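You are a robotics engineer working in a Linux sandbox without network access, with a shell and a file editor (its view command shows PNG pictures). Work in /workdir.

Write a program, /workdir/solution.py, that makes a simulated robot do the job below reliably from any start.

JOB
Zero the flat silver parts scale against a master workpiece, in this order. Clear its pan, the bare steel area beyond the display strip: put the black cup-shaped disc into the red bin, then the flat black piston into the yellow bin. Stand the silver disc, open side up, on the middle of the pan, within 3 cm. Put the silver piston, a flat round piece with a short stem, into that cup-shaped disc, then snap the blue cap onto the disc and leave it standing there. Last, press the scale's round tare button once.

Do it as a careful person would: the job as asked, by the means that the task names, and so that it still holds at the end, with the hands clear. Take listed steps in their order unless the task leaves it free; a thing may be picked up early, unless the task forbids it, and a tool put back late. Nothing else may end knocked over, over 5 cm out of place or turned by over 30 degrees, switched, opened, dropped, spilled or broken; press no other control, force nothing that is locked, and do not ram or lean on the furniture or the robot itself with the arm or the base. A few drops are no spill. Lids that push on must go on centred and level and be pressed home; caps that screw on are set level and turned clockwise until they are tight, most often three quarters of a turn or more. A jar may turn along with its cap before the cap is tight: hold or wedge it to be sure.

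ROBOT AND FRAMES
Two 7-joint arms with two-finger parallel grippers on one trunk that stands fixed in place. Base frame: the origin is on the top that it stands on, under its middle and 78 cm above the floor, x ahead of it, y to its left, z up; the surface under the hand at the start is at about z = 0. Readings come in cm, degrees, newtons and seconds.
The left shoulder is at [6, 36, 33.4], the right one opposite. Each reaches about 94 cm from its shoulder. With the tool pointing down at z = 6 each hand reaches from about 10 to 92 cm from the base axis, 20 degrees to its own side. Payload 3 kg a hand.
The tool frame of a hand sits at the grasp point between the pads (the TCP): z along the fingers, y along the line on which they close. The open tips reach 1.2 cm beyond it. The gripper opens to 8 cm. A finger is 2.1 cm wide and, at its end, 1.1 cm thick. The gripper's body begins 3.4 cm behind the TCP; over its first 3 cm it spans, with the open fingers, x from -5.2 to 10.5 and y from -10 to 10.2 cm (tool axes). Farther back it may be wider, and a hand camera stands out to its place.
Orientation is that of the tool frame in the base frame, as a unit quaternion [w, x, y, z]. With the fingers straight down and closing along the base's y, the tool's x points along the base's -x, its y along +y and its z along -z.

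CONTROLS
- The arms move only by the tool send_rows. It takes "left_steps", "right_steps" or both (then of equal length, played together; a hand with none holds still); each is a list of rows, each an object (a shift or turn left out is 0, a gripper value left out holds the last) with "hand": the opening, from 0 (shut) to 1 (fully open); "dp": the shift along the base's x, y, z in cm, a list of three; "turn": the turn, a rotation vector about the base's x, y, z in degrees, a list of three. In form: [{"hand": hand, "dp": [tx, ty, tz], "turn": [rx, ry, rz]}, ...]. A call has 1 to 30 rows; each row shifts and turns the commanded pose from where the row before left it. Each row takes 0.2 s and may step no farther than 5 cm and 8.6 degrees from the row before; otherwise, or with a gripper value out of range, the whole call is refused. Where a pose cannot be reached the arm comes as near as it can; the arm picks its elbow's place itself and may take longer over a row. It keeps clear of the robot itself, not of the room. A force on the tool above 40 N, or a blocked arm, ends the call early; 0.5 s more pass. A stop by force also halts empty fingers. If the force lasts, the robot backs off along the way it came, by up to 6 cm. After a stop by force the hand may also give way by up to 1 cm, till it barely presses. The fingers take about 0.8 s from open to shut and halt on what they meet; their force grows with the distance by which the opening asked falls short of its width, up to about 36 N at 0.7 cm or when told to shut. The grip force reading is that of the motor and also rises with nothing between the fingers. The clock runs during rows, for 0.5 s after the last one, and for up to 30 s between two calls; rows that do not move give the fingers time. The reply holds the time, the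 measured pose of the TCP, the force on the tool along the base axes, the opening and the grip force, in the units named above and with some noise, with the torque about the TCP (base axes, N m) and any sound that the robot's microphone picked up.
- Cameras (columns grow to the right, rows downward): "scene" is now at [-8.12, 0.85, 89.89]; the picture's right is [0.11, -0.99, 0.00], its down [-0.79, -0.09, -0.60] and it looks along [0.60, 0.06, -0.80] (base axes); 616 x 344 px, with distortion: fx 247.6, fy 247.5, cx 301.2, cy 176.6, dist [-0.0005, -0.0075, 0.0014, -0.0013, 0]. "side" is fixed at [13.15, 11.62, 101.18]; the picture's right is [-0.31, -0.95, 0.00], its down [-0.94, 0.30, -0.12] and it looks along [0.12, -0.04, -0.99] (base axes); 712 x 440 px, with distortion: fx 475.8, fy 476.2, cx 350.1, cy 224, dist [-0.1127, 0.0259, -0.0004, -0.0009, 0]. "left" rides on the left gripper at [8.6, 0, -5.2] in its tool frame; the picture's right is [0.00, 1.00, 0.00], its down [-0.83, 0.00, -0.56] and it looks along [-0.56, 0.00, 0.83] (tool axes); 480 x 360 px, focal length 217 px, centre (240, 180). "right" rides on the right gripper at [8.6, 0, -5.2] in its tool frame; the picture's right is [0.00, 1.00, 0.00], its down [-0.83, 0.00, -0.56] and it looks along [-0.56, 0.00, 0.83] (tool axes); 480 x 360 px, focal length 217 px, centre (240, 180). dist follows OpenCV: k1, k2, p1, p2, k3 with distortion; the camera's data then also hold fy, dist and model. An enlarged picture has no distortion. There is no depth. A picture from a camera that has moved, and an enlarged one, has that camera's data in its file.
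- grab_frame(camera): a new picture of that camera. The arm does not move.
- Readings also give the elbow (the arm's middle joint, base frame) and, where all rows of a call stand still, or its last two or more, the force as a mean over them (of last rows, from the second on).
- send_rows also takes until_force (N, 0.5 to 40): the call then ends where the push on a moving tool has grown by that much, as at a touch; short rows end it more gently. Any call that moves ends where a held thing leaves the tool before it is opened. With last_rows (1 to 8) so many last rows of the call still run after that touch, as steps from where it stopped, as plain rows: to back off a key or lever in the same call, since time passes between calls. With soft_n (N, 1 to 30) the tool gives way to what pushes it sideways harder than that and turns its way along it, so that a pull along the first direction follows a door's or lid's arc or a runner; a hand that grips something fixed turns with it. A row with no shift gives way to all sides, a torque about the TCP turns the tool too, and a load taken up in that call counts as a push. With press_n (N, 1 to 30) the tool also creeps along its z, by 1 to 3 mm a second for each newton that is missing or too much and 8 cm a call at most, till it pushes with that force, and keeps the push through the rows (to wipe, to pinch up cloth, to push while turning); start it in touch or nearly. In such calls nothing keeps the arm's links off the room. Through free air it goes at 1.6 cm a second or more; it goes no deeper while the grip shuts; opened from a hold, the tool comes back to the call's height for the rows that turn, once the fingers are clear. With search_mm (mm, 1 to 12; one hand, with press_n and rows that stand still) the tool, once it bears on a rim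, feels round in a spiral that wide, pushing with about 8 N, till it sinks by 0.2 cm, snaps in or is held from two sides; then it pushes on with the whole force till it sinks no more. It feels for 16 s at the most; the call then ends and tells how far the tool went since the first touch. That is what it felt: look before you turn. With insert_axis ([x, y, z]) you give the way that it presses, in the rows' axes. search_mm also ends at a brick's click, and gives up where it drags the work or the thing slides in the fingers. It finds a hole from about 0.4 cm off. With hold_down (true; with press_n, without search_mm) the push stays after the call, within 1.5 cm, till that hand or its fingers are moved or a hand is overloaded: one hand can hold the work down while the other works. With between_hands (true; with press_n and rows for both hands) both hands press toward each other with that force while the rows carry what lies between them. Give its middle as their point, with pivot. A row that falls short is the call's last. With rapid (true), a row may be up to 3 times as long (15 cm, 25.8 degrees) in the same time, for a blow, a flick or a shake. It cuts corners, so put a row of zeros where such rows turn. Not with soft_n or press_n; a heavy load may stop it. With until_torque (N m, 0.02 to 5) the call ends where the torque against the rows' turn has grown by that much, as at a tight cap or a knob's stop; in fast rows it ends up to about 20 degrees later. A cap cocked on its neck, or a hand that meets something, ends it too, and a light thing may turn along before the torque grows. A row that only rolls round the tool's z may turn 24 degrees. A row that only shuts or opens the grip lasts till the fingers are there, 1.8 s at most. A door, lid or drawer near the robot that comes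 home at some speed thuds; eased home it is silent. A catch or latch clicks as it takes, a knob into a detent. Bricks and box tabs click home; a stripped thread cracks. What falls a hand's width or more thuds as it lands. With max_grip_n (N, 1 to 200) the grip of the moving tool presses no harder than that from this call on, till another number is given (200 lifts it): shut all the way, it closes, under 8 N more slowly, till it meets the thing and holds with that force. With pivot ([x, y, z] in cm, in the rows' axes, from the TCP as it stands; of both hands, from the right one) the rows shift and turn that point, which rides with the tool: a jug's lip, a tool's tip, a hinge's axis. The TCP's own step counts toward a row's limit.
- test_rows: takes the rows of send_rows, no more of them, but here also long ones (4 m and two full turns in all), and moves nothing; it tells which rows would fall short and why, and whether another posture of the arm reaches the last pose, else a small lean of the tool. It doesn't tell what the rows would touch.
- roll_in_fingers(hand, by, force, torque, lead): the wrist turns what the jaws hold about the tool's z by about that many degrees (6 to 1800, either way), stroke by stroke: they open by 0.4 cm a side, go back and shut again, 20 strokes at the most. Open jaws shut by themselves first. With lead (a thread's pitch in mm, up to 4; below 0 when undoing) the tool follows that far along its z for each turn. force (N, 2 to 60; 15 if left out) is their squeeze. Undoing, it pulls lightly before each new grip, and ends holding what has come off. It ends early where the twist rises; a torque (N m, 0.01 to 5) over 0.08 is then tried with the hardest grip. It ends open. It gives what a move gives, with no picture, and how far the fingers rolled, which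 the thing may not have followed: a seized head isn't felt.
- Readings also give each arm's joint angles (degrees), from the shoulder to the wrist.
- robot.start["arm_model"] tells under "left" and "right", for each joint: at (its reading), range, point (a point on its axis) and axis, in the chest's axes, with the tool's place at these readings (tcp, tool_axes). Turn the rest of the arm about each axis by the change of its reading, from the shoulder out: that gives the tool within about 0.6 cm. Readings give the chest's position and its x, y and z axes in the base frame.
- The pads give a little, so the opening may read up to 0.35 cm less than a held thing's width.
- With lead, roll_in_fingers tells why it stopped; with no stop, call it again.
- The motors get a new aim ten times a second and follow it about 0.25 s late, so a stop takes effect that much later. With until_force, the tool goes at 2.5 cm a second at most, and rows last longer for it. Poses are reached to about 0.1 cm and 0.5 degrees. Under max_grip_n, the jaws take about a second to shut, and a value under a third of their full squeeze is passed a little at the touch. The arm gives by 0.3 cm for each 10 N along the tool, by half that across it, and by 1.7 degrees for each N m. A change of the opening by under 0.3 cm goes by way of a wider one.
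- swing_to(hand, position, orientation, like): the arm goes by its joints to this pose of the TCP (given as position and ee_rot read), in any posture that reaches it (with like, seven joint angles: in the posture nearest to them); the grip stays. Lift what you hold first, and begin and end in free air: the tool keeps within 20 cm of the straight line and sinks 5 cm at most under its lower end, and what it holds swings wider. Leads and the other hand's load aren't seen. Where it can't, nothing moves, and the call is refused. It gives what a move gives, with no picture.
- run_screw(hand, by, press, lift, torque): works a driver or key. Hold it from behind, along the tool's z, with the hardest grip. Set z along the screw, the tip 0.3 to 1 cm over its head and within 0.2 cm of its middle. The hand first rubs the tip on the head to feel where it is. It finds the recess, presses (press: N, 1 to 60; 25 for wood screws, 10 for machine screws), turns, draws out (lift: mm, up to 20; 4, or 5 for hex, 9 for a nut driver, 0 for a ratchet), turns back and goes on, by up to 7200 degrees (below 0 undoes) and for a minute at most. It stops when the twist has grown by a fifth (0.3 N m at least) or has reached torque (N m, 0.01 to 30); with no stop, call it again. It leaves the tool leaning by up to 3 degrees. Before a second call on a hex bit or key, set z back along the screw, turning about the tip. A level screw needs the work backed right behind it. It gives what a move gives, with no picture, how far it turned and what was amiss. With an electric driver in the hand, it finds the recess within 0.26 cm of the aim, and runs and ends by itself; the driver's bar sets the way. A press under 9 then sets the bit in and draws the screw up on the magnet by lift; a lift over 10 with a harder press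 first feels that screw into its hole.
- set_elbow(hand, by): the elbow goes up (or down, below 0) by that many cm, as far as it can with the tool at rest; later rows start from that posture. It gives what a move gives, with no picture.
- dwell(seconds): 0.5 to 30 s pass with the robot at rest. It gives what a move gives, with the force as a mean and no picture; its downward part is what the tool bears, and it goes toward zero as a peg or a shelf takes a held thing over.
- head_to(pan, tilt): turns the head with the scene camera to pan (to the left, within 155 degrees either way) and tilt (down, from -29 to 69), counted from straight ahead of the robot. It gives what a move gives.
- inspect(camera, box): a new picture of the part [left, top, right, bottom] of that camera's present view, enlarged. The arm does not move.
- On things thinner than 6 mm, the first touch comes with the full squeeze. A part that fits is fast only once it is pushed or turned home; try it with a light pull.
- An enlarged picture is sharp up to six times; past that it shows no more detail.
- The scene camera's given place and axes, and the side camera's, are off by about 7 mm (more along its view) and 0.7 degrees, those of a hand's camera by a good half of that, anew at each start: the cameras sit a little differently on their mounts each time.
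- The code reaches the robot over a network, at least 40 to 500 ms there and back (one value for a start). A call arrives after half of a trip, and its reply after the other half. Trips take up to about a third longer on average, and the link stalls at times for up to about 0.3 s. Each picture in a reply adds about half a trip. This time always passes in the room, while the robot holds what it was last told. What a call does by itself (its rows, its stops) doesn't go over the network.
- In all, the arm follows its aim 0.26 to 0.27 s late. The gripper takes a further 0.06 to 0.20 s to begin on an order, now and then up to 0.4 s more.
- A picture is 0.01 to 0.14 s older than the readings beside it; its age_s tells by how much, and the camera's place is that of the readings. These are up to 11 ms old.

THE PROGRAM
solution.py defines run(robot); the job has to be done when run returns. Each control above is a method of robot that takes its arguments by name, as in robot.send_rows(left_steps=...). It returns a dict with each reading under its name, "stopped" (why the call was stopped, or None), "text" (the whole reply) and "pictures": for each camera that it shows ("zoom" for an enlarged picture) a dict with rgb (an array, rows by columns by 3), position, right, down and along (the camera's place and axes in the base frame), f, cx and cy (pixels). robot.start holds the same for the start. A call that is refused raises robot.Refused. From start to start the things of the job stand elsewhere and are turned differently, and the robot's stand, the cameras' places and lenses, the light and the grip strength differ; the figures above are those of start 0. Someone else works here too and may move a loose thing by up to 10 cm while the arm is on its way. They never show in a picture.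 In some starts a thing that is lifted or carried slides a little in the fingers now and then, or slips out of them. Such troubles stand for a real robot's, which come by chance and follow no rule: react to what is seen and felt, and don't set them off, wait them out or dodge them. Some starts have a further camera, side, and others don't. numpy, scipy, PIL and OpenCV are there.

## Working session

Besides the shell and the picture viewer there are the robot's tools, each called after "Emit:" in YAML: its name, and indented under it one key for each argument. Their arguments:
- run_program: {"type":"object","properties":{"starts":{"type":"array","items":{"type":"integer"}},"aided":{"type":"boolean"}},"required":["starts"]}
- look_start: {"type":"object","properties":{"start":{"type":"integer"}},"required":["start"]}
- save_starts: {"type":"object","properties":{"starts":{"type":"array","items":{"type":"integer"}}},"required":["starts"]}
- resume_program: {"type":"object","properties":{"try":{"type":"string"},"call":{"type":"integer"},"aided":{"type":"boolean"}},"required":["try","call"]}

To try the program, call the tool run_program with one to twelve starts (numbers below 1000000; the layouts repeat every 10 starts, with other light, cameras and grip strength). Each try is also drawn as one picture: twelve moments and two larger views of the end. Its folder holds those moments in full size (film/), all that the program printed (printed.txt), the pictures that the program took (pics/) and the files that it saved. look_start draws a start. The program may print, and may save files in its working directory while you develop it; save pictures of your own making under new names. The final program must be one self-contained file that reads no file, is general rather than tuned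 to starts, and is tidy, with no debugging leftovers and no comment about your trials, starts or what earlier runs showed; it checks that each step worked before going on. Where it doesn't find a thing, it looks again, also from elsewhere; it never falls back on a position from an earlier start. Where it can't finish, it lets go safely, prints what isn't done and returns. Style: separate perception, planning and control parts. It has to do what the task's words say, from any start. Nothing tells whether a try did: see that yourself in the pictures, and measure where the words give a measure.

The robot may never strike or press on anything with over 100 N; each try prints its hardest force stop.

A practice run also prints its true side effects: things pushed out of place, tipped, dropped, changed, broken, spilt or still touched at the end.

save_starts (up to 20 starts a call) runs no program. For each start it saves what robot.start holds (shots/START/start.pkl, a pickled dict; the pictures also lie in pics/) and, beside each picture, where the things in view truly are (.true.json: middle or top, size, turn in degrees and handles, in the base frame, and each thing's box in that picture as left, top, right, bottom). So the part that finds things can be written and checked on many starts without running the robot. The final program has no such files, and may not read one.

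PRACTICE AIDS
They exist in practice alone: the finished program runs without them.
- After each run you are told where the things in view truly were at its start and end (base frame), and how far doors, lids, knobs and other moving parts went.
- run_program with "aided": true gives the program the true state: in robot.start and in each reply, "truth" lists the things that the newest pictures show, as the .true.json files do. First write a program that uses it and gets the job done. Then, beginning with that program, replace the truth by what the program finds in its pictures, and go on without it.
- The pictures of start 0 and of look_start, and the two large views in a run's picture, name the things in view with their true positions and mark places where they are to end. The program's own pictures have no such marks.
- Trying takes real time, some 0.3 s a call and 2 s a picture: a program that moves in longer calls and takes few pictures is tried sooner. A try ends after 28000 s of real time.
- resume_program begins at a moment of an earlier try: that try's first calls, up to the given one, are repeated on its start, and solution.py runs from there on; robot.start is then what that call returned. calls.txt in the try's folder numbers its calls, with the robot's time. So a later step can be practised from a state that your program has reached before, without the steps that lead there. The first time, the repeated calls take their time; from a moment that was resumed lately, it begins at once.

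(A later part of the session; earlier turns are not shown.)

Emit:
run_program:
  starts: [43,46,39,58,41,44,45,47]

```text
start 43: the program ran to its end; ended at 386 s after 213 calls; force stops 0; side effects: none; picture: runs/026_start43/film.png
truly, at the start (base frame, cm): disc middle [25.1, 2.6, 2.9], turned -81.0 degrees; rejects bin middle [26.4, 27.0, 2.5], turned -171.0 degrees; piston middle [23.5, 10.1, 2.6], turned 99.0 degrees; pistons bin middle [40.6, -28.5, 2.5], turned 78.0 degrees; disc middle [17.5, 17.0, 1.3], turned 0.0 degrees; parts scale pan top [20.8, 6.1, 1.8], turned -90.0 degrees; piston middle [36.9, 4.2, 0.8], turned -70.0 degrees; parts scale tare button middle [12.8, 0.9, 1.9], slid to -0.0 (shut 0.0, open 0.2); pallet plate middle [49.5, 9.8, 13.0], turned 0.0 degrees; disc middle [46.4, 16.1, 16.1], turned 0.0 degrees; emergency stop middle [39.0, 44.9, 8.1], slid to 0.0 (shut 0.0, open 0.8); conveyor stop button middle [33.2, 44.9, 6.0], slid to -0.0 (shut 0.0, open 0.4); conveyor start button middle [33.2, 48.8, 6.0], slid to -0.0 (shut 0.0, open 0.4); belt speed dial middle [34.1, 53.5, 6.4], turned to 0.0 degrees (shut -45.0, open 45.0); main switch middle [39.6, 60.3, 6.4], turned to 90.0 degrees (shut 0.0, open 90.0); cap middle [29.5, -6.0, 0.4], turned 0.0 degrees
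truly, at the end (base frame, cm): disc middle [26.3, 27.3, 1.4], turned -31.0 degrees; rejects bin middle [26.4, 27.0, 2.5], turned -171.0 degrees; piston middle [41.0, -26.4, 1.1], turned 6.0 degrees; pistons bin middle [40.6, -28.5, 2.5], turned 78.0 degrees; disc middle [21.2, 6.3, 3.1], turned 0.0 degrees; parts scale pan top [20.8, 6.1, 1.8], turned -90.0 degrees; piston middle [21.2, 6.3, 3.1], turned -60.0 degrees; parts scale tare button middle [12.8, 0.9, 1.9], slid to -0.0 (shut 0.0, open 0.2); pallet gate middle [37.1, 70.0, 13.5], slid to 0.0 (shut 0.0, open 2.4); destination switch middle [34.3, 60.3, 6.4], turned to -45.0 degrees (shut -45.0, open 45.0); belt speed dial middle [34.1, 53.5, 6.4], turned to 0.0 degrees (shut -45.0, open 45.0); main switch middle [39.6, 60.3, 6.4], turned to 90.0 degrees (shut 0.0, open 90.0); emergency stop middle [39.0, 44.9, 8.1], slid to 0.0 (shut 0.0, open 0.8); conveyor start button middle [33.2, 48.8, 6.0], slid to -0.0 (shut 0.0, open 0.4); conveyor stop button middle [33.2, 44.9, 6.0], slid to -0.0 (shut 0.0, open 0.4); disc tray middle [16.5, 60.0, 0.8], turned 0.0 degrees
truly, parts that move: parts scale tare button slides from 0 (shut) to 2 (open) mm: -0 at the start, -0 to -0 on the way, -0 at the end; emergency stop slides from 0 (shut) to 8 (open) mm: 0 at the start, 0 to 0 on the way, 0 at the end; conveyor stop button slides from 0 (shut) to 4 (open) mm: -0 at the start, -0 to -0 on the way, -0 at the end; conveyor start button slides from 0 (shut) to 4 (open) mm: -0 at the start, -0 to -0 on the way, -0 at the end; belt speed dial turns from -45 (shut) to 45 (open) degrees: 0 at the start, 0 to 0 on the way, 0 at the end; main switch turns from 0 (shut) to 90 (open) degrees: 90 at the start, 90 to 90 on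 the way, 90 at the end; destination switch turns from -45 (shut) to 45 (open) degrees: -45 at the start, -45 to -45 on the way, -45 at the end; pallet gate slides from 0 (shut) to 24 (open) mm: 0 at the start, 0 to 0 on the way, 0 at the end
Setback: the black piston slipped out of the fingers.
Done.

start 46: the program ran to its end; ended at 441 s after 179 calls; force stops 0; side effects: none; picture: runs/026_start46/film.png
truly, at the start (base frame, cm): disc middle [26.9, 1.2, 2.9], turned -35.0 degrees; rejects bin middle [38.2, 29.2, 2.5], turned -23.0 degrees; piston middle [35.4, 6.0, 2.6], turned 106.0 degrees; pistons bin middle [41.5, -18.4, 2.5], turned 107.0 degrees; disc middle [19.7, 17.7, 1.3], turned -88.0 degrees; parts scale pan top [31.8, 6.1, 1.8], turned -90.0 degrees; piston middle [40.5, 10.0, 0.8], turned 0.0 degrees; parts scale tare button middle [23.8, 0.9, 1.9], slid to -0.0 (shut 0.0, open 0.2); pallet plate middle [49.5, 9.8, 13.0], turned 0.0 degrees; disc middle [46.4, 16.1, 16.1], turned 0.0 degrees; emergency stop middle [39.0, 44.9, 8.1], slid to 0.0 (shut 0.0, open 0.8); cap middle [40.5, -6.0, 0.4], turned 0.0 degrees; conveyor stop button middle [33.2, 44.9, 6.0], slid to -0.0 (shut 0.0, open 0.4); conveyor start button middle [33.2, 48.8, 6.0], slid to -0.0 (shut 0.0, open 0.4); belt speed dial middle [34.1, 53.5, 6.4], turned to 0.0 degrees (shut -45.0, open 45.0); main switch middle [39.6, 60.3, 6.4], turned to 90.0 degrees (shut 0.0, open 90.0)
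truly, at the end (base frame, cm): disc middle [37.6, 29.6, 1.4], turned -116.0 degrees; rejects bin middle [38.2, 29.2, 2.5], turned -23.0 degrees; piston middle [41.9, -17.9, 1.1], turned 107.0 degrees; pistons bin middle [41.5, -18.4, 2.5], turned 107.0 degrees; disc middle [33.0, 6.0, 3.1], turned -84.0 degrees; parts scale pan top [31.7, 6.1, 1.8], turned -89.0 degrees; piston middle [33.0, 6.0, 3.1], turned 3.0 degrees; parts scale tare button middle [23.7, 0.9, 1.9], slid to -0.0 (shut 0.0, open 0.2); pallet gate middle [37.1, 70.0, 13.5], slid to 0.0 (shut 0.0, open 2.4); destination switch middle [34.3, 60.3, 6.4], turned to -45.0 degrees (shut -45.0, open 45.0); belt speed dial middle [34.1, 53.5, 6.4], turned to 0.0 degrees (shut -45.0, open 45.0); main switch middle [39.6, 60.3, 6.4], turned to 90.0 degrees (shut 0.0, open 90.0); emergency stop middle [39.0, 44.9, 8.1], slid to 0.0 (shut 0.0, open 0.8); conveyor start button middle [33.2, 48.8, 6.0], slid to -0.0 (shut 0.0, open 0.4); conveyor stop button middle [33.2, 44.9, 6.0], slid to -0.0 (shut 0.0, open 0.4)
truly, parts that move: parts scale tare button slides from 0 (shut) to 2 (open) mm: -0 at the start, -0 to -0 on the way, -0 at the end; emergency stop slides from 0 (shut) to 8 (open) mm: 0 at the start, 0 to 0 on the way, 0 at the end; conveyor stop button slides from 0 (shut) to 4 (open) mm: -0 at the start, -0 to -0 on the way, -0 at the end; conveyor start button slides from 0 (shut) to 4 (open) mm: -0 at the start, -0 to -0 on the way, -0 at the end; belt speed dial turns from -45 (shut) to 45 (open) degrees: 0 at the start, 0 to 0 on the way, 0 at the end; main switch turns from 0 (shut) to 90 (open) degrees: 90 at the start, 90 to 90 on the way, 90 at the end; pallet gate slides from 0 (shut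) to 24 (open) mm: 0 at the start, 0 to 0 on the way, 0 at the end; destination switch turns from -45 (shut) to 45 (open) degrees: -45 at the start, -45 to -45 on the way, -45 at the end
Done.

start 39: the program ran to its end; ended at 471 s after 233 calls; force stops 0; side effects: none; picture: runs/026_start39/film.png
truly, at the start (base frame, cm): disc middle [30.7, -10.6, 2.9], turned 72.0 degrees; rejects bin middle [32.4, 23.5, 2.5], turned 101.0 degrees; piston middle [29.7, -3.0, 2.6], turned 47.0 degrees; pistons bin middle [37.8, -38.9, 2.5], turned -180.0 degrees; disc middle [29.2, 9.7, 1.3], turned -141.0 degrees; parts scale pan top [28.3, -7.9, 1.8], turned -90.0 degrees; piston middle [44.6, 0.3, 0.8], turned -21.0 degrees; parts scale tare button middle [20.3, -13.1, 1.9], slid to -0.0 (shut 0.0, open 0.2); disc middle [51.4, 6.1, 16.1], turned 0.0 degrees; pallet plate middle [54.5, -0.2, 13.0], turned 0.0 degrees; emergency stop middle [44.0, 34.9, 8.1], slid to 0.0 (shut 0.0, open 0.8); conveyor stop button middle [38.2, 34.9, 6.0], slid to -0.0 (shut 0.0, open 0.4); cap middle [37.0, -19.9, 0.4], turned 0.0 degrees
truly, at the end (base frame, cm): disc middle [31.8, 23.2, 1.4], turned 53.0 degrees; rejects bin middle [32.4, 23.5, 2.5], turned 101.0 degrees; piston middle [39.6, -38.7, 1.1], turned 27.0 degrees; pistons bin middle [37.8, -38.9, 2.5], turned -179.0 degrees; disc middle [28.7, -8.3, 3.1], turned -144.0 degrees; parts scale pan top [28.3, -7.9, 1.8], turned -90.0 degrees; piston middle [28.7, -8.3, 3.1], turned -54.0 degrees; parts scale tare button middle [20.3, -13.1, 1.9], slid to -0.0 (shut 0.0, open 0.2); pallet gate middle [42.1, 60.0, 13.5], slid to 0.0 (shut 0.0, open 2.4); destination switch middle [39.3, 50.3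, 6.4], turned to -45.0 degrees (shut -45.0, open 45.0); main switch middle [44.6, 50.3, 6.4], turned to 90.0 degrees (shut 0.0, open 90.0); belt speed dial middle [39.1, 43.5, 6.4], turned to 0.0 degrees (shut -45.0, open 45.0); conveyor start button middle [38.2, 38.8, 6.0], slid to -0.0 (shut 0.0, open 0.4); emergency stop middle [44.0, 34.9, 8.1], slid to 0.0 (shut 0.0, open 0.8); measure button middle [28.6, 71.0, 2.7], slid to -0.0 (shut 0.0, open 0.4); conveyor stop button middle [38.2, 34.9, 6.0], slid to -0.0 (shut 0.0, open 0.4)
truly, parts that move: parts scale tare button slides from 0 (shut) to 2 (open) mm: -0 at the start, -0 to -0 on the way, -0 at the end; emergency stop slides from 0 (shut) to 8 (open) mm: 0 at the start, 0 to 0 on the way, 0 at the end; conveyor stop button slides from 0 (shut) to 4 (open) mm: -0 at the start, -0 to -0 on the way, -0 at the end; pallet gate slides from 0 (shut) to 24 (open) mm: 0 at the start, 0 to 0 on the way, 0 at the end; destination switch turns from -45 (shut) to 45 (open) degrees: -45 at the start, -45 to -45 on the way, -45 at the end; main switch turns from 0 (shut) to 90 (open) degrees: 90 at the start, 90 to 90 on the way, 90 at the end; belt speed dial turns from -45 (shut) to 45 (open) degrees: 0 at the start, 0 to 0 on the way, 0 at the end; conveyor start button slides from 0 (shut) to 4 (open) mm: -0 at the start, -0 to -0 on the way, -0 at the end
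Done.

start 58: the program ran to its end; ended at 547 s after 256 calls; force stops 0; side effects: none; picture: runs/026_start58/film.png
truly, at the start (base frame, cm): disc middle [22.1, -13.1, 2.9], turned 97.0 degrees; rejects bin middle [23.7, 18.7, 2.5], turned -157.0 degrees; piston middle [23.3, -4.4, 2.6], turned 0.0 degrees; pistons bin middle [27.2, -35.9, 2.5], turned -140.0 degrees; disc middle [14.9, 6.4, 1.3], turned 97.0 degrees; parts scale pan top [23.3, -7.9, 1.8], turned -90.0 degrees; piston middle [39.8, 0.6, 0.8], turned 28.0 degrees; parts scale tare button middle [15.3, -13.1, 1.9], slid to -0.0 (shut 0.0, open 0.2); disc middle [46.4, 11.1, 16.1], turned 0.0 degrees; pallet plate middle [49.5, 4.8, 13.0], turned 0.0 degrees; emergency stop middle [39.0, 39.9, 8.1], slid to 0.0 (shut 0.0, open 0.8); conveyor stop button middle [33.2, 39.9, 6.0], slid to -0.0 (shut 0.0, open 0.4); cap middle [32.0, -20.0, 0.4], turned 0.0 degrees; conveyor start button middle [33.2, 43.8, 6.0], slid to -0.0 (shut 0.0, open 0.4); parts scale middle [21.5, -7.9, 0.9], turned -90.0 degrees
truly, at the end (base frame, cm): disc middle [24.2, 18.8, 1.4], turned 146.0 degrees; rejects bin middle [23.7, 18.7, 2.5], turned -157.0 degrees; piston middle [29.2, -33.8, 1.1], turned 0.0 degrees; pistons bin middle [27.2, -35.9, 2.5], turned -140.0 degrees; disc middle [23.6, -8.0, 3.1], turned 98.0 degrees; parts scale pan top [23.3, -7.9, 1.8], turned -90.0 degrees; piston middle [23.6, -8.0, 3.1], turned -142.0 degrees; parts scale tare button middle [15.3, -13.1, 1.9], slid to -0.0 (shut 0.0, open 0.2); pallet gate middle [37.1, 65.0, 13.5], slid to 0.0 (shut 0.0, open 2.4); press lever middle [33.5, 90.5, 32.0], turned to -0.0 degrees (shut 0.0, open 90.0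); destination switch middle [34.3, 55.3, 6.4], turned to -45.0 degrees (shut -45.0, open 45.0); main switch middle [39.6, 55.3, 6.4], turned to 90.0 degrees (shut 0.0, open 90.0); belt speed dial middle [34.1, 48.5, 6.4], turned to 0.0 degrees (shut -45.0, open 45.0); emergency stop middle [39.0, 39.9, 8.1], slid to 0.0 (shut 0.0, open 0.8); conveyor start button middle [33.2, 43.8, 6.0], slid to -0.0 (shut 0.0, open 0.4); conveyor stop button middle [33.2, 39.9, 6.0], slid to -0.0 (shut 0.0, open 0.4)
truly, parts that move: parts scale tare button slides from 0 (shut) to 2 (open) mm: -0 at the start, -0 to -0 on the way, -0 at the end; emergency stop slides from 0 (shut) to 8 (open) mm: 0 at the start, 0 to 0 on the way, 0 at the end; conveyor stop button slides from 0 (shut) to 4 (open) mm: -0 at the start, -0 to -0 on the way, -0 at the end; conveyor start button slides from 0 (shut) to 4 (open) mm: -0 at the start, -0 to -0 on the way, -0 at the end; pallet gate slides from 0 (shut) to 24 (open) mm: 0 at the start, 0 to 0 on the way, 0 at the end; destination switch turns from -45 (shut) to 45 (open) degrees: -45 at the start, -45 to -45 on the way, -45 at the end; main switch turns from 0 (shut) to 90 (open) degrees: 90 at the start, 90 to 90 on the way, 90 at the end; belt speed dial turns from -45 (shut) to 45 (open) degrees: 0 at the start, 0 to 0 on the way, 0 at the end
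Setback: the left hand did not get to its place.
Done.

start 41: the program ran to its end; ended at 481 s after 212 calls; force stops 0; side effects: none; picture: runs/026_start41/film.png
truly, at the start (base frame, cm): disc middle [26.0, -6.3, 2.9], turned 133.0 degrees; rejects bin middle [30.3, 30.7, 2.5], turned 11.0 degrees; piston middle [30.8, 4.4, 2.6], turned 67.0 degrees; pistons bin middle [35.9, -24.0, 2.5], turned -4.0 degrees; disc middle [24.5, 16.5, 1.3], turned -167.0 degrees; parts scale pan top [28.3, -0.5, 1.8], turned -90.0 degrees; piston middle [39.4, 4.1, 0.8], turned -43.0 degrees; parts scale tare button middle [20.3, -5.7, 1.9], slid to -0.0 (shut 0.0, open 0.2); disc middle [51.4, 16.1, 16.1], turned 0.0 degrees; pallet plate middle [54.5, 9.8, 13.0], turned 0.0 degrees; emergency stop middle [44.0, 44.9, 8.1], slid to 0.0 (shut 0.0, open 0.8); conveyor stop button middle [38.2, 44.9, 6.0], slid to -0.0 (shut 0.0, open 0.4); conveyor start button middle [38.2, 48.8, 6.0], slid to -0.0 (shut 0.0, open 0.4); belt speed dial middle [39.1, 53.5, 6.4], turned to 0.0 degrees (shut -45.0, open 45.0); cap middle [37.0, -12.5, 0.4], turned 0.0 degrees
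truly, at the end (base frame, cm): disc middle [30.0, 30.7, 1.4], turned 163.0 degrees; rejects bin middle [30.3, 30.7, 2.5], turned 11.0 degrees; piston middle [36.5, -23.7, 1.1], turned 47.0 degrees; pistons bin middle [35.9, -24.0, 2.5], turned -4.0 degrees; disc middle [28.8, -0.3, 3.1], turned -163.0 degrees; parts scale pan top [28.3, -0.5, 1.8], turned -90.0 degrees; piston middle [28.8, -0.3, 3.1], turned -43.0 degrees; parts scale tare button middle [20.3, -5.7, 1.9], slid to -0.0 (shut 0.0, open 0.2); pallet gate middle [42.1, 70.0, 13.5], slid to 0.0 (shut 0.0, open 2.4); belt speed dial middle [39.1, 53.5, 6.4], turned to 0.0 degrees (shut -45.0, open 45.0); destination switch middle [39.3, 60.3, 6.4], turned to -45.0 degrees (shut -45.0, open 45.0); conveyor start button middle [38.2, 48.8, 6.0], slid to -0.0 (shut 0.0, open 0.4); main switch middle [44.6, 60.3, 6.4], turned to 90.0 degrees (shut 0.0, open 90.0); emergency stop middle [44.0, 44.9, 8.1], slid to 0.0 (shut 0.0, open 0.8); conveyor stop button middle [38.2, 44.9, 6.0], slid to -0.0 (shut 0.0, open 0.4); press lever middle [38.5, 95.5, 32.0], turned to -0.0 degrees (shut 0.0, open 90.0)
truly, parts that move: parts scale tare button slides from 0 (shut) to 2 (open) mm: -0 at the start, -0 to -0 on the way, -0 at the end; emergency stop slides from 0 (shut) to 8 (open) mm: 0 at the start, 0 to 0 on the way, 0 at the end; conveyor stop button slides from 0 (shut) to 4 (open) mm: -0 at the start, -0 to -0 on the way, -0 at the end; conveyor start button slides from 0 (shut) to 4 (open) mm: -0 at the start, -0 to -0 on the way, -0 at the end; belt speed dial turns from -45 (shut) to 45 (open) degrees: 0 at the start, 0 to 0 on the way, 0 at the end; pallet gate slides from 0 (shut) to 24 (open) mm: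 0 at the start, 0 to 0 on the way, 0 at the end; destination switch turns from -45 (shut) to 45 (open) degrees: -45 at the start, -45 to -45 on the way, -45 at the end; main switch turns from 0 (shut) to 90 (open) degrees: 90 at the start, 90 to 90 on the way, 90 at the end
Done.

start 44: the program ran to its end; ended at 389 s after 176 calls; force stops 0; side effects: none; picture: runs/026_start44/film.png
truly, at the start (base frame, cm): disc middle [21.8, 0.5, 2.9], turned -160.0 degrees; rejects bin middle [32.3, 23.0, 2.5], turned -165.0 degrees; piston middle [18.1, 7.2, 2.6], turned 32.0 degrees; pistons bin middle [38.4, -29.0, 2.5], turned -23.0 degrees; disc middle [16.5, 18.2, 1.3], turned -55.0 degrees; parts scale pan top [23.3, 5.5, 1.8], turned -90.0 degrees; piston middle [35.9, 7.1, 0.8], turned -166.0 degrees; parts scale tare button middle [15.3, 0.3, 1.9], slid to -0.0 (shut 0.0, open 0.2); pallet plate middle [49.5, 4.8, 13.0], turned 0.0 degrees; emergency stop middle [39.0, 39.9, 8.1], slid to 0.0 (shut 0.0, open 0.8); disc middle [46.4, 11.1, 16.1], turned 0.0 degrees; main switch middle [39.6, 55.3, 6.4], turned to 90.0 degrees (shut 0.0, open 90.0); belt speed dial middle [34.1, 48.5, 6.4], turned to 0.0 degrees (shut -45.0, open 45.0); pallet gate middle [37.1, 65.0, 13.5], slid to 0.0 (shut 0.0, open 2.4); conveyor start button middle [33.2, 43.8, 6.0], slid to -0.0 (shut 0.0, open 0.4); conveyor stop button middle [33.2, 39.9, 6.0], slid to -0.0 (shut 0.0, open 0.4)
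truly, at the end (base frame, cm): disc middle [32.6, 23.4, 1.4], turned -151.0 degrees; rejects bin middle [32.3, 23.0, 2.5], turned -165.0 degrees; piston middle [38.2, -28.7, 1.1], turned -1.0 degrees; pistons bin middle [38.4, -29.0, 2.5], turned -23.0 degrees; disc middle [22.7, 5.5, 3.1], turned -55.0 degrees; parts scale pan top [23.3, 5.5, 1.8], turned -90.0 degrees; piston middle [22.7, 5.5, 3.1], turned -136.0 degrees; parts scale tare button middle [15.3, 0.3, 1.9], slid to -0.0 (shut 0.0, open 0.2); pallet gate middle [37.1, 65.0, 13.5], slid to 0.0 (shut 0.0, open 2.4); press lever middle [33.5, 90.5, 32.0], turned to -0.0 degrees (shut 0.0, open 90.0); destination switch middle [34.3, 55.3, 6.4], turned to -45.0 degrees (shut -45.0, open 45.0); main switch middle [39.6, 55.3, 6.4], turned to 90.0 degrees (shut 0.0, open 90.0); belt speed dial middle [34.1, 48.5, 6.4], turned to 0.0 degrees (shut -45.0, open 45.0); emergency stop middle [39.0, 39.9, 8.1], slid to 0.0 (shut 0.0, open 0.8); conveyor start button middle [33.2, 43.8, 6.0], slid to -0.0 (shut 0.0, open 0.4); conveyor stop button middle [33.2, 39.9, 6.0], slid to -0.0 (shut 0.0, open 0.4)
truly, parts that move: parts scale tare button slides from 0 (shut) to 2 (open) mm: -0 at the start, -0 to -0 on the way, -0 at the end; emergency stop slides from 0 (shut) to 8 (open) mm: 0 at the start, 0 to 0 on the way, 0 at the end; main switch turns from 0 (shut) to 90 (open) degrees: 90 at the start, 90 to 90 on the way, 90 at the end; belt speed dial turns from -45 (shut) to 45 (open) degrees: 0 at the start, 0 to 0 on the way, 0 at the end; pallet gate slides from 0 (shut) to 24 (open) mm: 0 at the start, 0 to 0 on the way, 0 at the end; conveyor start button slides from 0 (shut) to 4 (open) mm: -0 at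 the start, -0 to -0 on the way, -0 at the end; conveyor stop button slides from 0 (shut) to 4 (open) mm: -0 at the start, -0 to -0 on the way, -0 at the end; destination switch turns from -45 (shut) to 45 (open) degrees: -45 at the start, -45 to -45 on the way, -45 at the end
Done.

start 45: the program ran to its end; ended at 531 s after 269 calls; force stops 0; side effects: none; picture: runs/026_start45/film.png
truly, at the start (base frame, cm): disc middle [31.8, -8.2, 2.9], turned 38.0 degrees; rejects bin middle [29.0, 24.2, 2.5], turned -152.0 degrees; piston middle [26.2, 0.4, 2.6], turned -75.0 degrees; pistons bin middle [37.3, -34.8, 2.5], turned -7.0 degrees; disc middle [13.9, 10.1, 1.3], turned 53.0 degrees; parts scale pan top [28.3, -2.8, 1.8], turned -90.0 degrees; piston middle [39.3, 8.5, 0.8], turned 19.0 degrees; parts scale tare button middle [20.3, -8.0, 1.9], slid to -0.0 (shut 0.0, open 0.2); disc middle [51.4, 11.1, 16.1], turned 0.0 degrees; pallet plate middle [54.5, 4.8, 13.0], turned 0.0 degrees; emergency stop middle [44.0, 39.9, 8.1], slid to 0.0 (shut 0.0, open 0.8); cap middle [37.0, -14.9, 0.4], turned 0.0 degrees; conveyor stop button middle [38.2, 39.9, 6.0], slid to -0.0 (shut 0.0, open 0.4); conveyor start button middle [38.2, 43.8, 6.0], slid to -0.0 (shut 0.0, open 0.4); belt speed dial middle [39.1, 48.5, 6.4], turned to 0.0 degrees (shut -45.0, open 45.0); main switch middle [44.6, 55.3, 6.4], turned to 90.0 degrees (shut 0.0, open 90.0)
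truly, at the end (base frame, cm): disc middle [29.0, 24.7, 1.4], turned 107.0 degrees; rejects bin middle [29.0, 24.2, 2.5], turned -152.0 degrees; piston middle [37.1, -34.4, 1.1], turned -85.0 degrees; pistons bin middle [37.3, -34.8, 2.5], turned -7.0 degrees; disc middle [28.5, -2.4, 3.1], turned 52.0 degrees; parts scale pan top [28.3, -2.8, 1.8], turned -90.0 degrees; piston middle [28.5, -2.4, 3.1], turned 21.0 degrees; parts scale tare button middle [20.3, -8.0, 1.9], slid to -0.0 (shut 0.0, open 0.2); pallet gate middle [42.1, 65.0, 13.5], slid to 0.0 (shut 0.0, open 2.4); destination switch middle [39.3, 55.3, 6.4], turned to -45.0 degrees (shut -45.0, open 45.0); belt speed dial middle [39.1, 48.5, 6.4], turned to 0.0 degrees (shut -45.0, open 45.0); main switch middle [44.6, 55.3, 6.4], turned to 90.0 degrees (shut 0.0, open 90.0); conveyor start button middle [38.2, 43.8, 6.0], slid to -0.0 (shut 0.0, open 0.4); emergency stop middle [44.0, 39.9, 8.1], slid to 0.0 (shut 0.0, open 0.8); conveyor stop button middle [38.2, 39.9, 6.0], slid to -0.0 (shut 0.0, open 0.4); disc tray middle [21.5, 55.0, 0.8], turned 0.0 degrees
truly, parts that move: parts scale tare button slides from 0 (shut) to 2 (open) mm: -0 at the start, -0 to -0 on the way, -0 at the end; emergency stop slides from 0 (shut) to 8 (open) mm: 0 at the start, 0 to 0 on the way, 0 at the end; conveyor stop button slides from 0 (shut) to 4 (open) mm: -0 at the start, -0 to -0 on the way, -0 at the end; conveyor start button slides from 0 (shut) to 4 (open) mm: -0 at the start, -0 to -0 on the way, -0 at the end; belt speed dial turns from -45 (shut) to 45 (open) degrees: 0 at the start, 0 to 0 on the way, 0 at the end; main switch turns from 0 (shut) to 90 (open) degrees: 90 at the start, 90 to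 90 on the way, 90 at the end; pallet gate slides from 0 (shut) to 24 (open) mm: 0 at the start, 0 to 0 on the way, 0 at the end; destination switch turns from -45 (shut) to 45 (open) degrees: -45 at the start, -45 to -45 on the way, -45 at the end
Setback: the blue cap does not go into the silver disc.
Done.

start 47: the program ran to its end; ended at 337 s after 180 calls; force stops 0; side effects: none; picture: runs/026_start47/film.png
truly, at the start (base frame, cm): disc middle [40.8, 1.3, 2.9], turned -11.0 degrees; rejects bin middle [38.3, 28.0, 2.5], turned 21.0 degrees; piston middle [37.0, 6.8, 2.6], turned -168.0 degrees; pistons bin middle [47.9, -24.4, 2.5], turned 166.0 degrees; disc middle [34.9, 14.4, 1.3], turned 76.0 degrees; parts scale pan top [36.7, 1.1, 1.8], turned -90.0 degrees; piston middle [47.3, 9.6, 0.8], turned 2.0 degrees; parts scale tare button middle [28.7, -4.1, 1.9], slid to -0.0 (shut 0.0, open 0.2); disc middle [56.4, 11.1, 16.1], turned 0.0 degrees; pallet plate middle [59.5, 4.8, 13.0], turned 0.0 degrees; emergency stop middle [49.0, 39.9, 8.1], slid to 0.0 (shut 0.0, open 0.8); conveyor stop button middle [43.2, 39.9, 6.0], slid to -0.0 (shut 0.0, open 0.4); conveyor start button middle [43.2, 43.8, 6.0], slid to -0.0 (shut 0.0, open 0.4); cap middle [45.4, -11.0, 0.4], turned 0.0 degrees; belt speed dial middle [44.1, 48.5, 6.4], turned to 0.0 degrees (shut -45.0, open 45.0); main switch middle [49.6, 55.3, 6.4], turned to 90.0 degrees (shut 0.0, open 90.0)
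truly, at the end (base frame, cm): disc middle [37.7, 28.0, 1.4], turned 12.0 degrees; rejects bin middle [38.2, 28.0, 2.5], turned 21.0 degrees; piston middle [47.8, -24.5, 1.1], turned -170.0 degrees; pistons bin middle [47.9, -24.4, 2.5], turned 166.0 degrees; disc middle [37.8, 1.2, 3.1], turned 73.0 degrees; parts scale pan top [36.7, 1.1, 1.8], turned -90.0 degrees; piston middle [37.9, 1.2, 3.1], turned 10.0 degrees; parts scale tare button middle [28.7, -4.1, 1.9], slid to -0.0 (shut 0.0, open 0.2); pallet gate middle [47.1, 65.0, 13.5], slid to 0.0 (shut 0.0, open 2.4); destination switch middle [44.3, 55.3, 6.4], turned to -45.0 degrees (shut -45.0, open 45.0); belt speed dial middle [44.1, 48.5, 6.4], turned to 0.0 degrees (shut -45.0, open 45.0); main switch middle [49.6, 55.3, 6.4], turned to 90.0 degrees (shut 0.0, open 90.0); conveyor start button middle [43.2, 43.8, 6.0], slid to -0.0 (shut 0.0, open 0.4); emergency stop middle [49.0, 39.9, 8.1], slid to 0.0 (shut 0.0, open 0.8); conveyor stop button middle [43.2, 39.9, 6.0], slid to -0.0 (shut 0.0, open 0.4); disc tray middle [26.5, 55.0, 0.8], turned 0.0 degrees
truly, parts that move: parts scale tare button slides from 0 (shut) to 2 (open) mm: -0 at the start, -0 to -0 on the way, -0 at the end; emergency stop slides from 0 (shut) to 8 (open) mm: 0 at the start, 0 to 0 on the way, 0 at the end; conveyor stop button slides from 0 (shut) to 4 (open) mm: -0 at the start, -0 to -0 on the way, -0 at the end; conveyor start button slides from 0 (shut) to 4 (open) mm: -0 at the start, -0 to -0 on the way, -0 at the end; belt speed dial turns from -45 (shut) to 45 (open) degrees: 0 at the start, 0 to 0 on the way, 0 at the end; main switch turns from 0 (shut) to 90 (open) degrees: 90 at the start, 90 to 90 on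 the way, 90 at the end; pallet gate slides from 0 (shut) to 24 (open) mm: 0 at the start, 0 to 0 on the way, 0 at the end; destination switch turns from -45 (shut) to 45 (open) degrees: -45 at the start, -45 to -45 on the way, -45 at the end
Done.
```

```bash
cd /workdir && cat > dev/summ.sh <<'EOF'
#!/bin/bash
for d in runs/$1_*; do echo "== $d"; grep -E "^(entry|SETBACK|TEST|no way|UNWIND|poked|pressed|tare|seated|TEXT)" $d/log.txt | cut -c1-${2:-210}; done
EOF
chmod +x dev/summ.sh; dev/summ.sh 026 330
```

```text
== runs/026_start39
entry silver piston -20 [ 0.32 -0.25 -0.56] None
seated [0. 0. 0.] 0.0
poked 1.99 [-6.0, 0.6, 22.4]
entry blue cap 0 [ 0.15 -0.01 -0.05] stopped in row 9 (
entry blue cap 0 [ 0.03 -0.19 -0.25] None
pressed [-0.01  0.21  0.04] [1.3, 0.0, 0.7] ['heard: snap']
tare None ['heard: click'] [-0.06  0.25  0.43]
== runs/026_start41
entry silver piston -20 [ 0.44  0.11 -0.6 ] None
seated [ 0.03 -0.04  0.  ] 0.6
entry blue cap 0 [ 0.15 -0.09  0.01] stopped in row 9 (
entry blue cap 0 [ 0.11 -0.03 -0.29] stopped in row 8 (
pressed [ 0.09 -0.01 -0.01] [-0.1, -0.8, 2.7] ['heard: snap']
tare None ['heard: click'] [0.02 0.06 0.38]
== runs/026_start43
TEXT stopped in row 30 (right hand): the held thing left the tool; the commanded pose is now the measured one [] [ 36.15 -18.67   9.36] 0.0
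SETBACK the black piston slipped out of the fingers [ 36.15 -18.67   9.36] 137.1
entry silver piston -20 [ 0.46  0.05 -0.61] None
seated [-0.06  0.01  0.  ] 0.58
entry blue cap 0 [-0.01 -0.18  0.  ] stopped in row 9 (
entry blue cap 0 [-0.02 -0.11 -0.04] stopped in row 8 (
entry blue cap 0 [ 0.11  0.   -0.02] stopped in row 6 (
entry blue cap 0 [ 0.09 -0.02 -0.27] stopped in row 9 (
pressed [ 0.03  0.06 -0.01] [-0.7, -0.6, 1.5] ['heard: snap']
tare None ['heard: click'] [ 0.13 -0.08  0.36]
== runs/026_start44
entry silver piston 20 [-0.48 -0.1  -0.72] None
seated [0.02 0.01 0.  ] 0.6
entry blue cap 0 [ 0.04  0.06 -0.18] None
entry blue cap 0 [-0.02 -0.06 -0.37] None
pressed [0.08 0.1  0.  ] [-0.7, 0.1, 1.5] ['heard: snap']
tare None ['heard: click'] [ 0.03 -0.    0.38]
== runs/026_start45
entry silver piston -20 [ 0.41  0.15 -0.57] None
seated [0.   0.04 0.  ] 0.55
entry blue cap 0 [-0.07 -0.09 -0.  ] stopped in row 8 (
entry blue cap 0 [-0.05  0.09  0.03] stopped in row 8 (
entry blue cap 0 [-0.11  0.07 -0.15] stopped in row 8 (
entry blue cap 0 [0.   0.09 0.01] stopped in row 9 (
entry blue cap 0 [ 0.06  0.1  -0.18] stopped in row 8 (
entry blue cap 0 [-0.11  0.04 -0.  ] stopped in row 9 (
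SETBACK the blue cap does not go into the silver disc [28.34 -2.5   6.93] 390.4
entry blue cap 0 [-0.03  0.18  0.01] stopped in row 8 (
entry blue cap 0 [ 0.06 -0.15 -0.08] None
entry blue cap 0 [-0.09  0.04 -0.31] stopped in row 8 (
pressed [-0.02 -0.04  0.01] [-0.6, -0.2, 3.5] ['heard: snap']
tare None ['heard: click'] [-0.1  -0.13  0.42]
== runs/026_start46
entry silver piston -20 [ 0.45 -0.05 -0.12] stopped in row 22 
entry silver piston -20 [ 0.56  0.   -0.55] None
seated [-0.    0.04 -0.  ] 0.58
entry blue cap 0 [ 0.14 -0.01 -0.3 ] None
pressed [-0.03 -0.02 -0.01] [-0.2, 0.3, 2.0] ['heard: snap']
tare None ['heard: click'] [-0.04 -0.06  0.39]
== runs/026_start47
entry silver piston -20 [0.5  0.12 0.03] stopped in row 24 
entry silver piston -20 [ 0.47  0.08 -0.55] None
seated [ 0. -0. -0.] 0.66
entry blue cap 0 [ 0.05  0.01 -0.35] None
pressed [0.13 0.21 0.01] [1.0, 1.2, 1.0] ['heard: snap']
tare None ['heard: click'] [-0.2   0.25  0.42]
== runs/026_start58
TEST left Pose(point=array([ 27.75790232, -35.20323762,   2.31995158]), yaw=(-40.0), pitch=(0.07817724799986124)) left hand would fall short: row 25 (row 25: the arm would meet the other arm; short by 1.2 cm and 1.0 degrees; another posture of the arm reaches the last pose)
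TEST left Pose(point=array([ 27.75790232, -35.20323762,   2.31995158]), yaw=(-40.0), pitch=(0.07817724799986124)) left hand would fall short: row 26 (row 26: the arm would meet the other arm; short by 1.2 cm and 0.0 degrees; another posture of the arm reaches the last pose)
TEST left Pose(point=array([ 27.75790232, -35.20323762,   2.31995158]), yaw=(-40.0), pitch=(0.07817724799986124)) left hand would fall short: row 25 (row 25: the arm would meet the other arm; short by 1.2 cm and 1.0 degrees; another posture of the arm reaches the last pose)
TEST left Pose(point=array([ 27.75790232, -35.20323762,   2.31995158]), yaw=(-40.0), pitch=(0.07817724799986124)) left hand would fall short: row 26 (row 26: the arm would meet the other arm; short by 1.2 cm and 0.0 degrees; another posture of the arm reaches the last pose)
TEST left Pose(point=array([ 27.75790232, -35.20323762,   2.31995158]), yaw=(-40.0), pitch=(0.07817724799986124)) left hand would fall short: row 25 (row 25: the arm would meet the other arm; short by 2.4 cm and 1.0 degrees; another posture of the arm reaches the last pose)
TEST left Pose(point=array([ 27.75790232, -35.20323762,   2.31995158]), yaw=(-40.0), pitch=(0.07817724799986124)) left hand would fall short: row 26 (row 26: the arm would meet the other arm; short by 2.0 cm and 0.0 degrees; another posture of the arm reaches the last pose)
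TEST left Pose(point=array([ 27.75790232, -35.20323762,   2.31995158]), yaw=(-40.0), pitch=(0.07817724799986124)) left hand would fall short: row 26 (row 26: the arm would meet the other arm; short by 2.3 cm and 0.0 degrees; another posture of the arm reaches the last pose)
TEST left Pose(point=array([ 27.75790232, -35.20323762,   2.31995158]), yaw=(-40.0), pitch=(0.07817724799986124)) left hand would fall short: row 23, 24 (row 23: the arm would meet the other arm; short by 1.2 cm and 1.0 degrees; another posture of the arm reaches the last pose)
TEST left Pose(point=array([ 27.75790232, -35.20323762,   2.31995158]), yaw=(-40.0), pitch=(0.07817724799986124)) left hand would fall short: row 24, 25 (row 24: the arm would meet the other arm; short by 2.1 cm and 0.0 degrees; another posture of the arm reaches the last pose)
TEST left Pose(point=array([ 27.75790232, -35.20323762,   2.31995158]), yaw=(-40.0), pitch=(0.07817724799986124)) left hand would fall short: row 24, 25 (row 24: the arm would meet the other arm; short by 1.0 cm and 0.0 degrees; another posture of the arm reaches the last pose)
TEST left Pose(point=array([ 27.75790232, -35.20323762,   2.31995158]), yaw=(-40.0), pitch=(0.07817724799986124)) left hand would fall short: row 22, 23, 24 (row 22: the arm would meet the other arm; short by 1.0 cm and 1.0 degrees; another posture of the arm reaches the last pose)
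TEST left Pose(point=array([ 27.75790232, -35.20323762,   2.31995158]), yaw=(-40.0), pitch=(0.07817724799986124)) left hand would fall short: row 23, 24 (row 23: the arm would meet the other arm; short by 1.0 cm and 0.0 degrees; another posture of the arm reaches the last pose)
TEST left Pose(point=array([ 27.75790232, -35.20323762,   2.31995158]), yaw=(-40.0), pitch=(0.07817724799986124)) left hand would fall short: row 24 (row 24: the arm would meet the other arm; short by 2.2 cm and 0.0 degrees; another posture of the arm reaches the last pose)
TEST left Pose(point=array([ 27.75790232, -35.20323762,   2.31995158]), yaw=(-40.0), pitch=(0.07817724799986124)) left hand would fall short: row 22, 23 (row 22: the arm would meet the other arm; short by 1.2 cm and 1.0 degrees; another posture of the arm reaches the last pose)
TEST left Pose(point=array([ 27.75790232, -35.20323762,   2.31995158]), yaw=(-40.0), pitch=(0.07817724799986124)) left hand would fall short: row 23, 24, 25, 26, 27, 28, 29, 30 (row 23: the arm would meet the other arm; short by 1.0 cm and 0.0 degrees; another posture of the arm reaches the last pose)
TEST left Pose(point=array([ 27.75790232, -35.20323762,   2.31995158]), yaw=(-40.0), pitch=(0.07817724799986124)) left hand would fall short: row 23, 24 (row 23: the arm would meet the other arm; short by 1.2 cm and 0.0 degrees; another posture of the arm reaches the last pose)
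TEST left Pose(point=array([ 27.75790232, -35.20323762,   2.31995158]), yaw=(-40.0), pitch=(0.07817724799986124)) left hand would fall short: row 23, 24, 25, 26, 27, 28, 29, 30 (row 23: the arm would meet the other arm; short by 2.3 cm and 0.0 degrees; another posture of the arm reaches the last pose)
TEST left Pose(point=array([ 27.75790232, -35.20323762,   2.31995158]), yaw=(-40.0), pitch=(0.07817724799986124)) left hand would fall short: row 24, 25, 26, 27, 28, 29, 30 (row 24: the arm would meet the other arm; short by 2.2 cm and 0.0 degrees; another posture of the arm reaches the last pose)
TEST left Pose(point=array([ 27.75790232, -35.20323762,   2.31995158]), yaw=(-40.0), pitch=(0.07817724799986124)) left hand would fall short: row 24, 25, 26, 27, 28, 29, 30 (row 24: the arm would meet the other arm; short by 2.3 cm and 0.0 degrees; another posture of the arm reaches the last pose)
TEST left Pose(point=array([ 27.75790232, -35.20323762,   2.31995158]), yaw=(-40.0), pitch=(0.07817724799986124)) left hand would fall short: row 24, 25, 26, 27, 28, 29, 30 (row 24: the arm would meet the other arm; short by 2.4 cm and 0.0 degrees; another posture of the arm reaches the last pose)
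no way Pose(point=array([23.14, -4.47,  3.82]), yaw=(-69.89754060799841), pitch=(0.07817724799986124)) Pose(point=array([ 27.75790232, -35.20323762,   9.21995158]), yaw=(-40.0), pitch=(0.07817724799986124))
SETBACK the left hand did not get to its place [23.14 -4.47  3.82] 250.6
entry silver piston 20 [ 0.57  0.06 -0.51] None
seated [ 0.04 -0.01 -0.  ] 0.58
entry blue cap 0 [-0.02  0.01 -0.09] stopped in row 8 (
entry blue cap 0 [ 0.09 -0.03 -0.28] None
pressed [ 0.05 -0.07 -0.01] [-0.3, 0.2, 0.6] ['heard: snap']
tare None ['heard: click'] [-0.02 -0.07  0.41]
```

View /workdir/runs/026_start43/film.png

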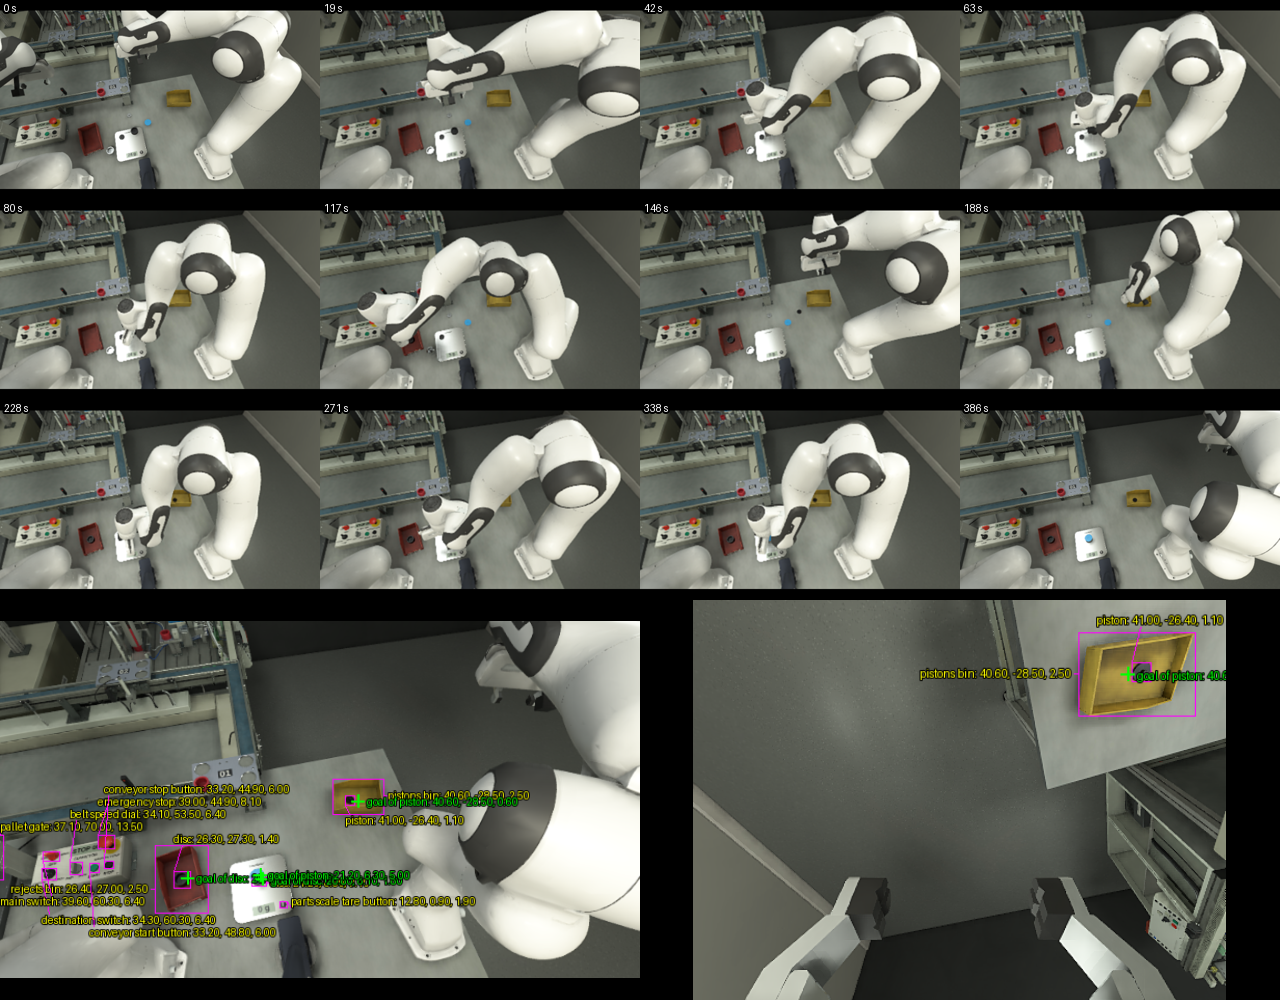

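```bash
cd /workdir && grep -n "plan blue cap" -B6 -A12 runs/026_start45/log.txt | cut -c1-160 | head -60; awk 'NR>125 && NR<175' runs/026_start45/calls.txt | cut -c1-150
```

```text
130-J right [21, 9, 31, 155, -16, 18, 58] [28.5, -2.6, 8.6]
131-J right [19, -2, 38, 156, 3, 25, 44] [28.3, -2.8, 13.4]
132-sight silver disc [28.39 -2.62  1.8 ] -> [28.47 -2.6   1.86] 0.57
133-follow red (29.0,24.4,209) 0.34 0.0
134-scale (26.4,-2.8,0) 0.59 (26.4,-2.8,0) 0.59
135-seated [0.   0.04 0.  ] 0.55
136:plan blue cap right Pose(point=array([ 36.90789639, -14.412429  ,   1.63694717]), yaw=(80.0), pitch=-5)
137-J right [19, -2, 38, 156, 3, 25, 44] [28.4, -2.8, 13.4]
138-J right [8, 6, 26, 157, -17, 22, -30] [37.1, -14.0, 8.7]
139-scale (26.3,-2.7,0) 0.41 (26.3,-2.8,0) 0.41
140-sight blue cap [ 36.91 -14.41   0.  ] -> [ 36.93 -14.95   0.07] 0.69
141-J right [15, 19, 13, 154, -37, 14, -16] [36.9, -14.6, 2.6]
142-sight blue cap [ 36.93 -14.92  -0.  ] -> [ 36.92 -14.93   0.06] 0.72
143-J right [16, 21, 12, 153, -42, 12, -12] [36.8, -15.0, 1.5]
144-J right [16, 21, 12, 153, -42, 12, -12] [36.8, -15.0, 1.5]
145-gripped blue cap 3.82 [-0.11 -0.09 -0.18]
146-J right [20, 12, 33, 151, -22, 24, -7] [28.6, -2.7, 7.6]
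147-load blue cap [ 0.04  0.07 -0.05] 0.3 0.66
148-cup [-0.033  0.004 -0.   ] 0.52
--
189-J right [33, 33, 26, 127, -31, 32, 4] [30.6, 9.3, 3.3]
190-J right [34, 34, 25, 126, -32, 31, 5] [30.2, 9.6, 2.2]
191-J right [34, 35, 25, 126, -33, 31, 6] [30.2, 9.7, 1.9]
192-set down [-0.1   0.18  0.45]
193-J right [35, 35, 25, 126, -33, 31, 6] [30.2, 9.7, 1.8]
194-J right [32, 31, 28, 127, -30, 34, 4] [30.3, 9.9, 4.8]
195:plan blue cap right Pose(point=array([30.16811869,  9.75845175,  1.55      ]), yaw=(80.0), pitch=0)
196-J right [32, 31, 28, 127, -30, 34, 4] [30.3, 9.9, 4.8]
197-J right [28, 24, 31, 132, -26, 29, 0] [30.2, 9.8, 8.6]
198-follow red (28.9,24.2,209) 0.74 0.0
199-scale (26.4,-2.9,0) 0.17 (26.4,-2.9,0) 0.17
200-sight blue cap [30.17  9.76  0.  ] -> [30.19  9.67  0.1 ] 0.66
201-J right [34, 32, 24, 130, -34, 23, 6] [30.0, 9.6, 2.6]
202-sight blue cap [30.2   9.74  0.  ] -> [30.19  9.66  0.06] 0.7
203-J right [35, 34, 23, 129, -35, 23, 7] [30.3, 9.9, 1.6]
204-J right [35, 34, 22, 129, -35, 22, 7] [30.3, 9.8, 1.6]
205-gripped blue cap 3.83 [0.06 0.11 0.  ]
206-J right [18, 12, 34, 154, -22, 18, -9] [28.5, -2.3, 7.8]
207-load blue cap [ 0.04  0.09 -0.06] 0.6 0.64
126 271.6 s grab_frame
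127 273.7 s send_rows
128 276.0 s send_rows
129 277.2 s send_rows
130 278.9 s send_rows
131 279.1 s test_rows
132 281.9 s send_rows
133 282.0 s inspect
134 282.7 s grab_frame
135 284.9 s send_rows
136 285.0 s test_rows
137 289.6 s send_rows
138 289.7 s grab_frame
139 290.3 s inspect
140 292.9 s send_rows
141 293.0 s inspect
142 295.5 s send_rows
143 296.9 s send_rows
144 297.1 s test_rows
145 302.9 s send_rows
146 303.0 s inspect
147 306.3 s send_rows
148 312.5 s send_rows
149 313.7 s send_rows
150 315.3 s send_rows
151 315.5 s test_rows
152 317.9 s send_rows
153 318.0 s inspect
154 318.6 s grab_frame
155 319.4 s inspect
156 321.9 s send_rows
157 322.0 s test_rows
158 326.4 s send_rows
159 326.5 s grab_frame
160 327.1 s inspect
161 329.9 s send_rows
162 330.1 s inspect
163 332.2 s send_rows
164 334.4 s send_rows
165 334.6 s test_rows
166 340.2 s send_rows
167 340.3 s inspect
168 343.2 s send_rows
169 345.4 s send_rows
170 346.9 s send_rows
171 347.0 s test_rows
172 348.8 s send_rows
173 348.9 s inspect
174 351.8 s send_rows
```

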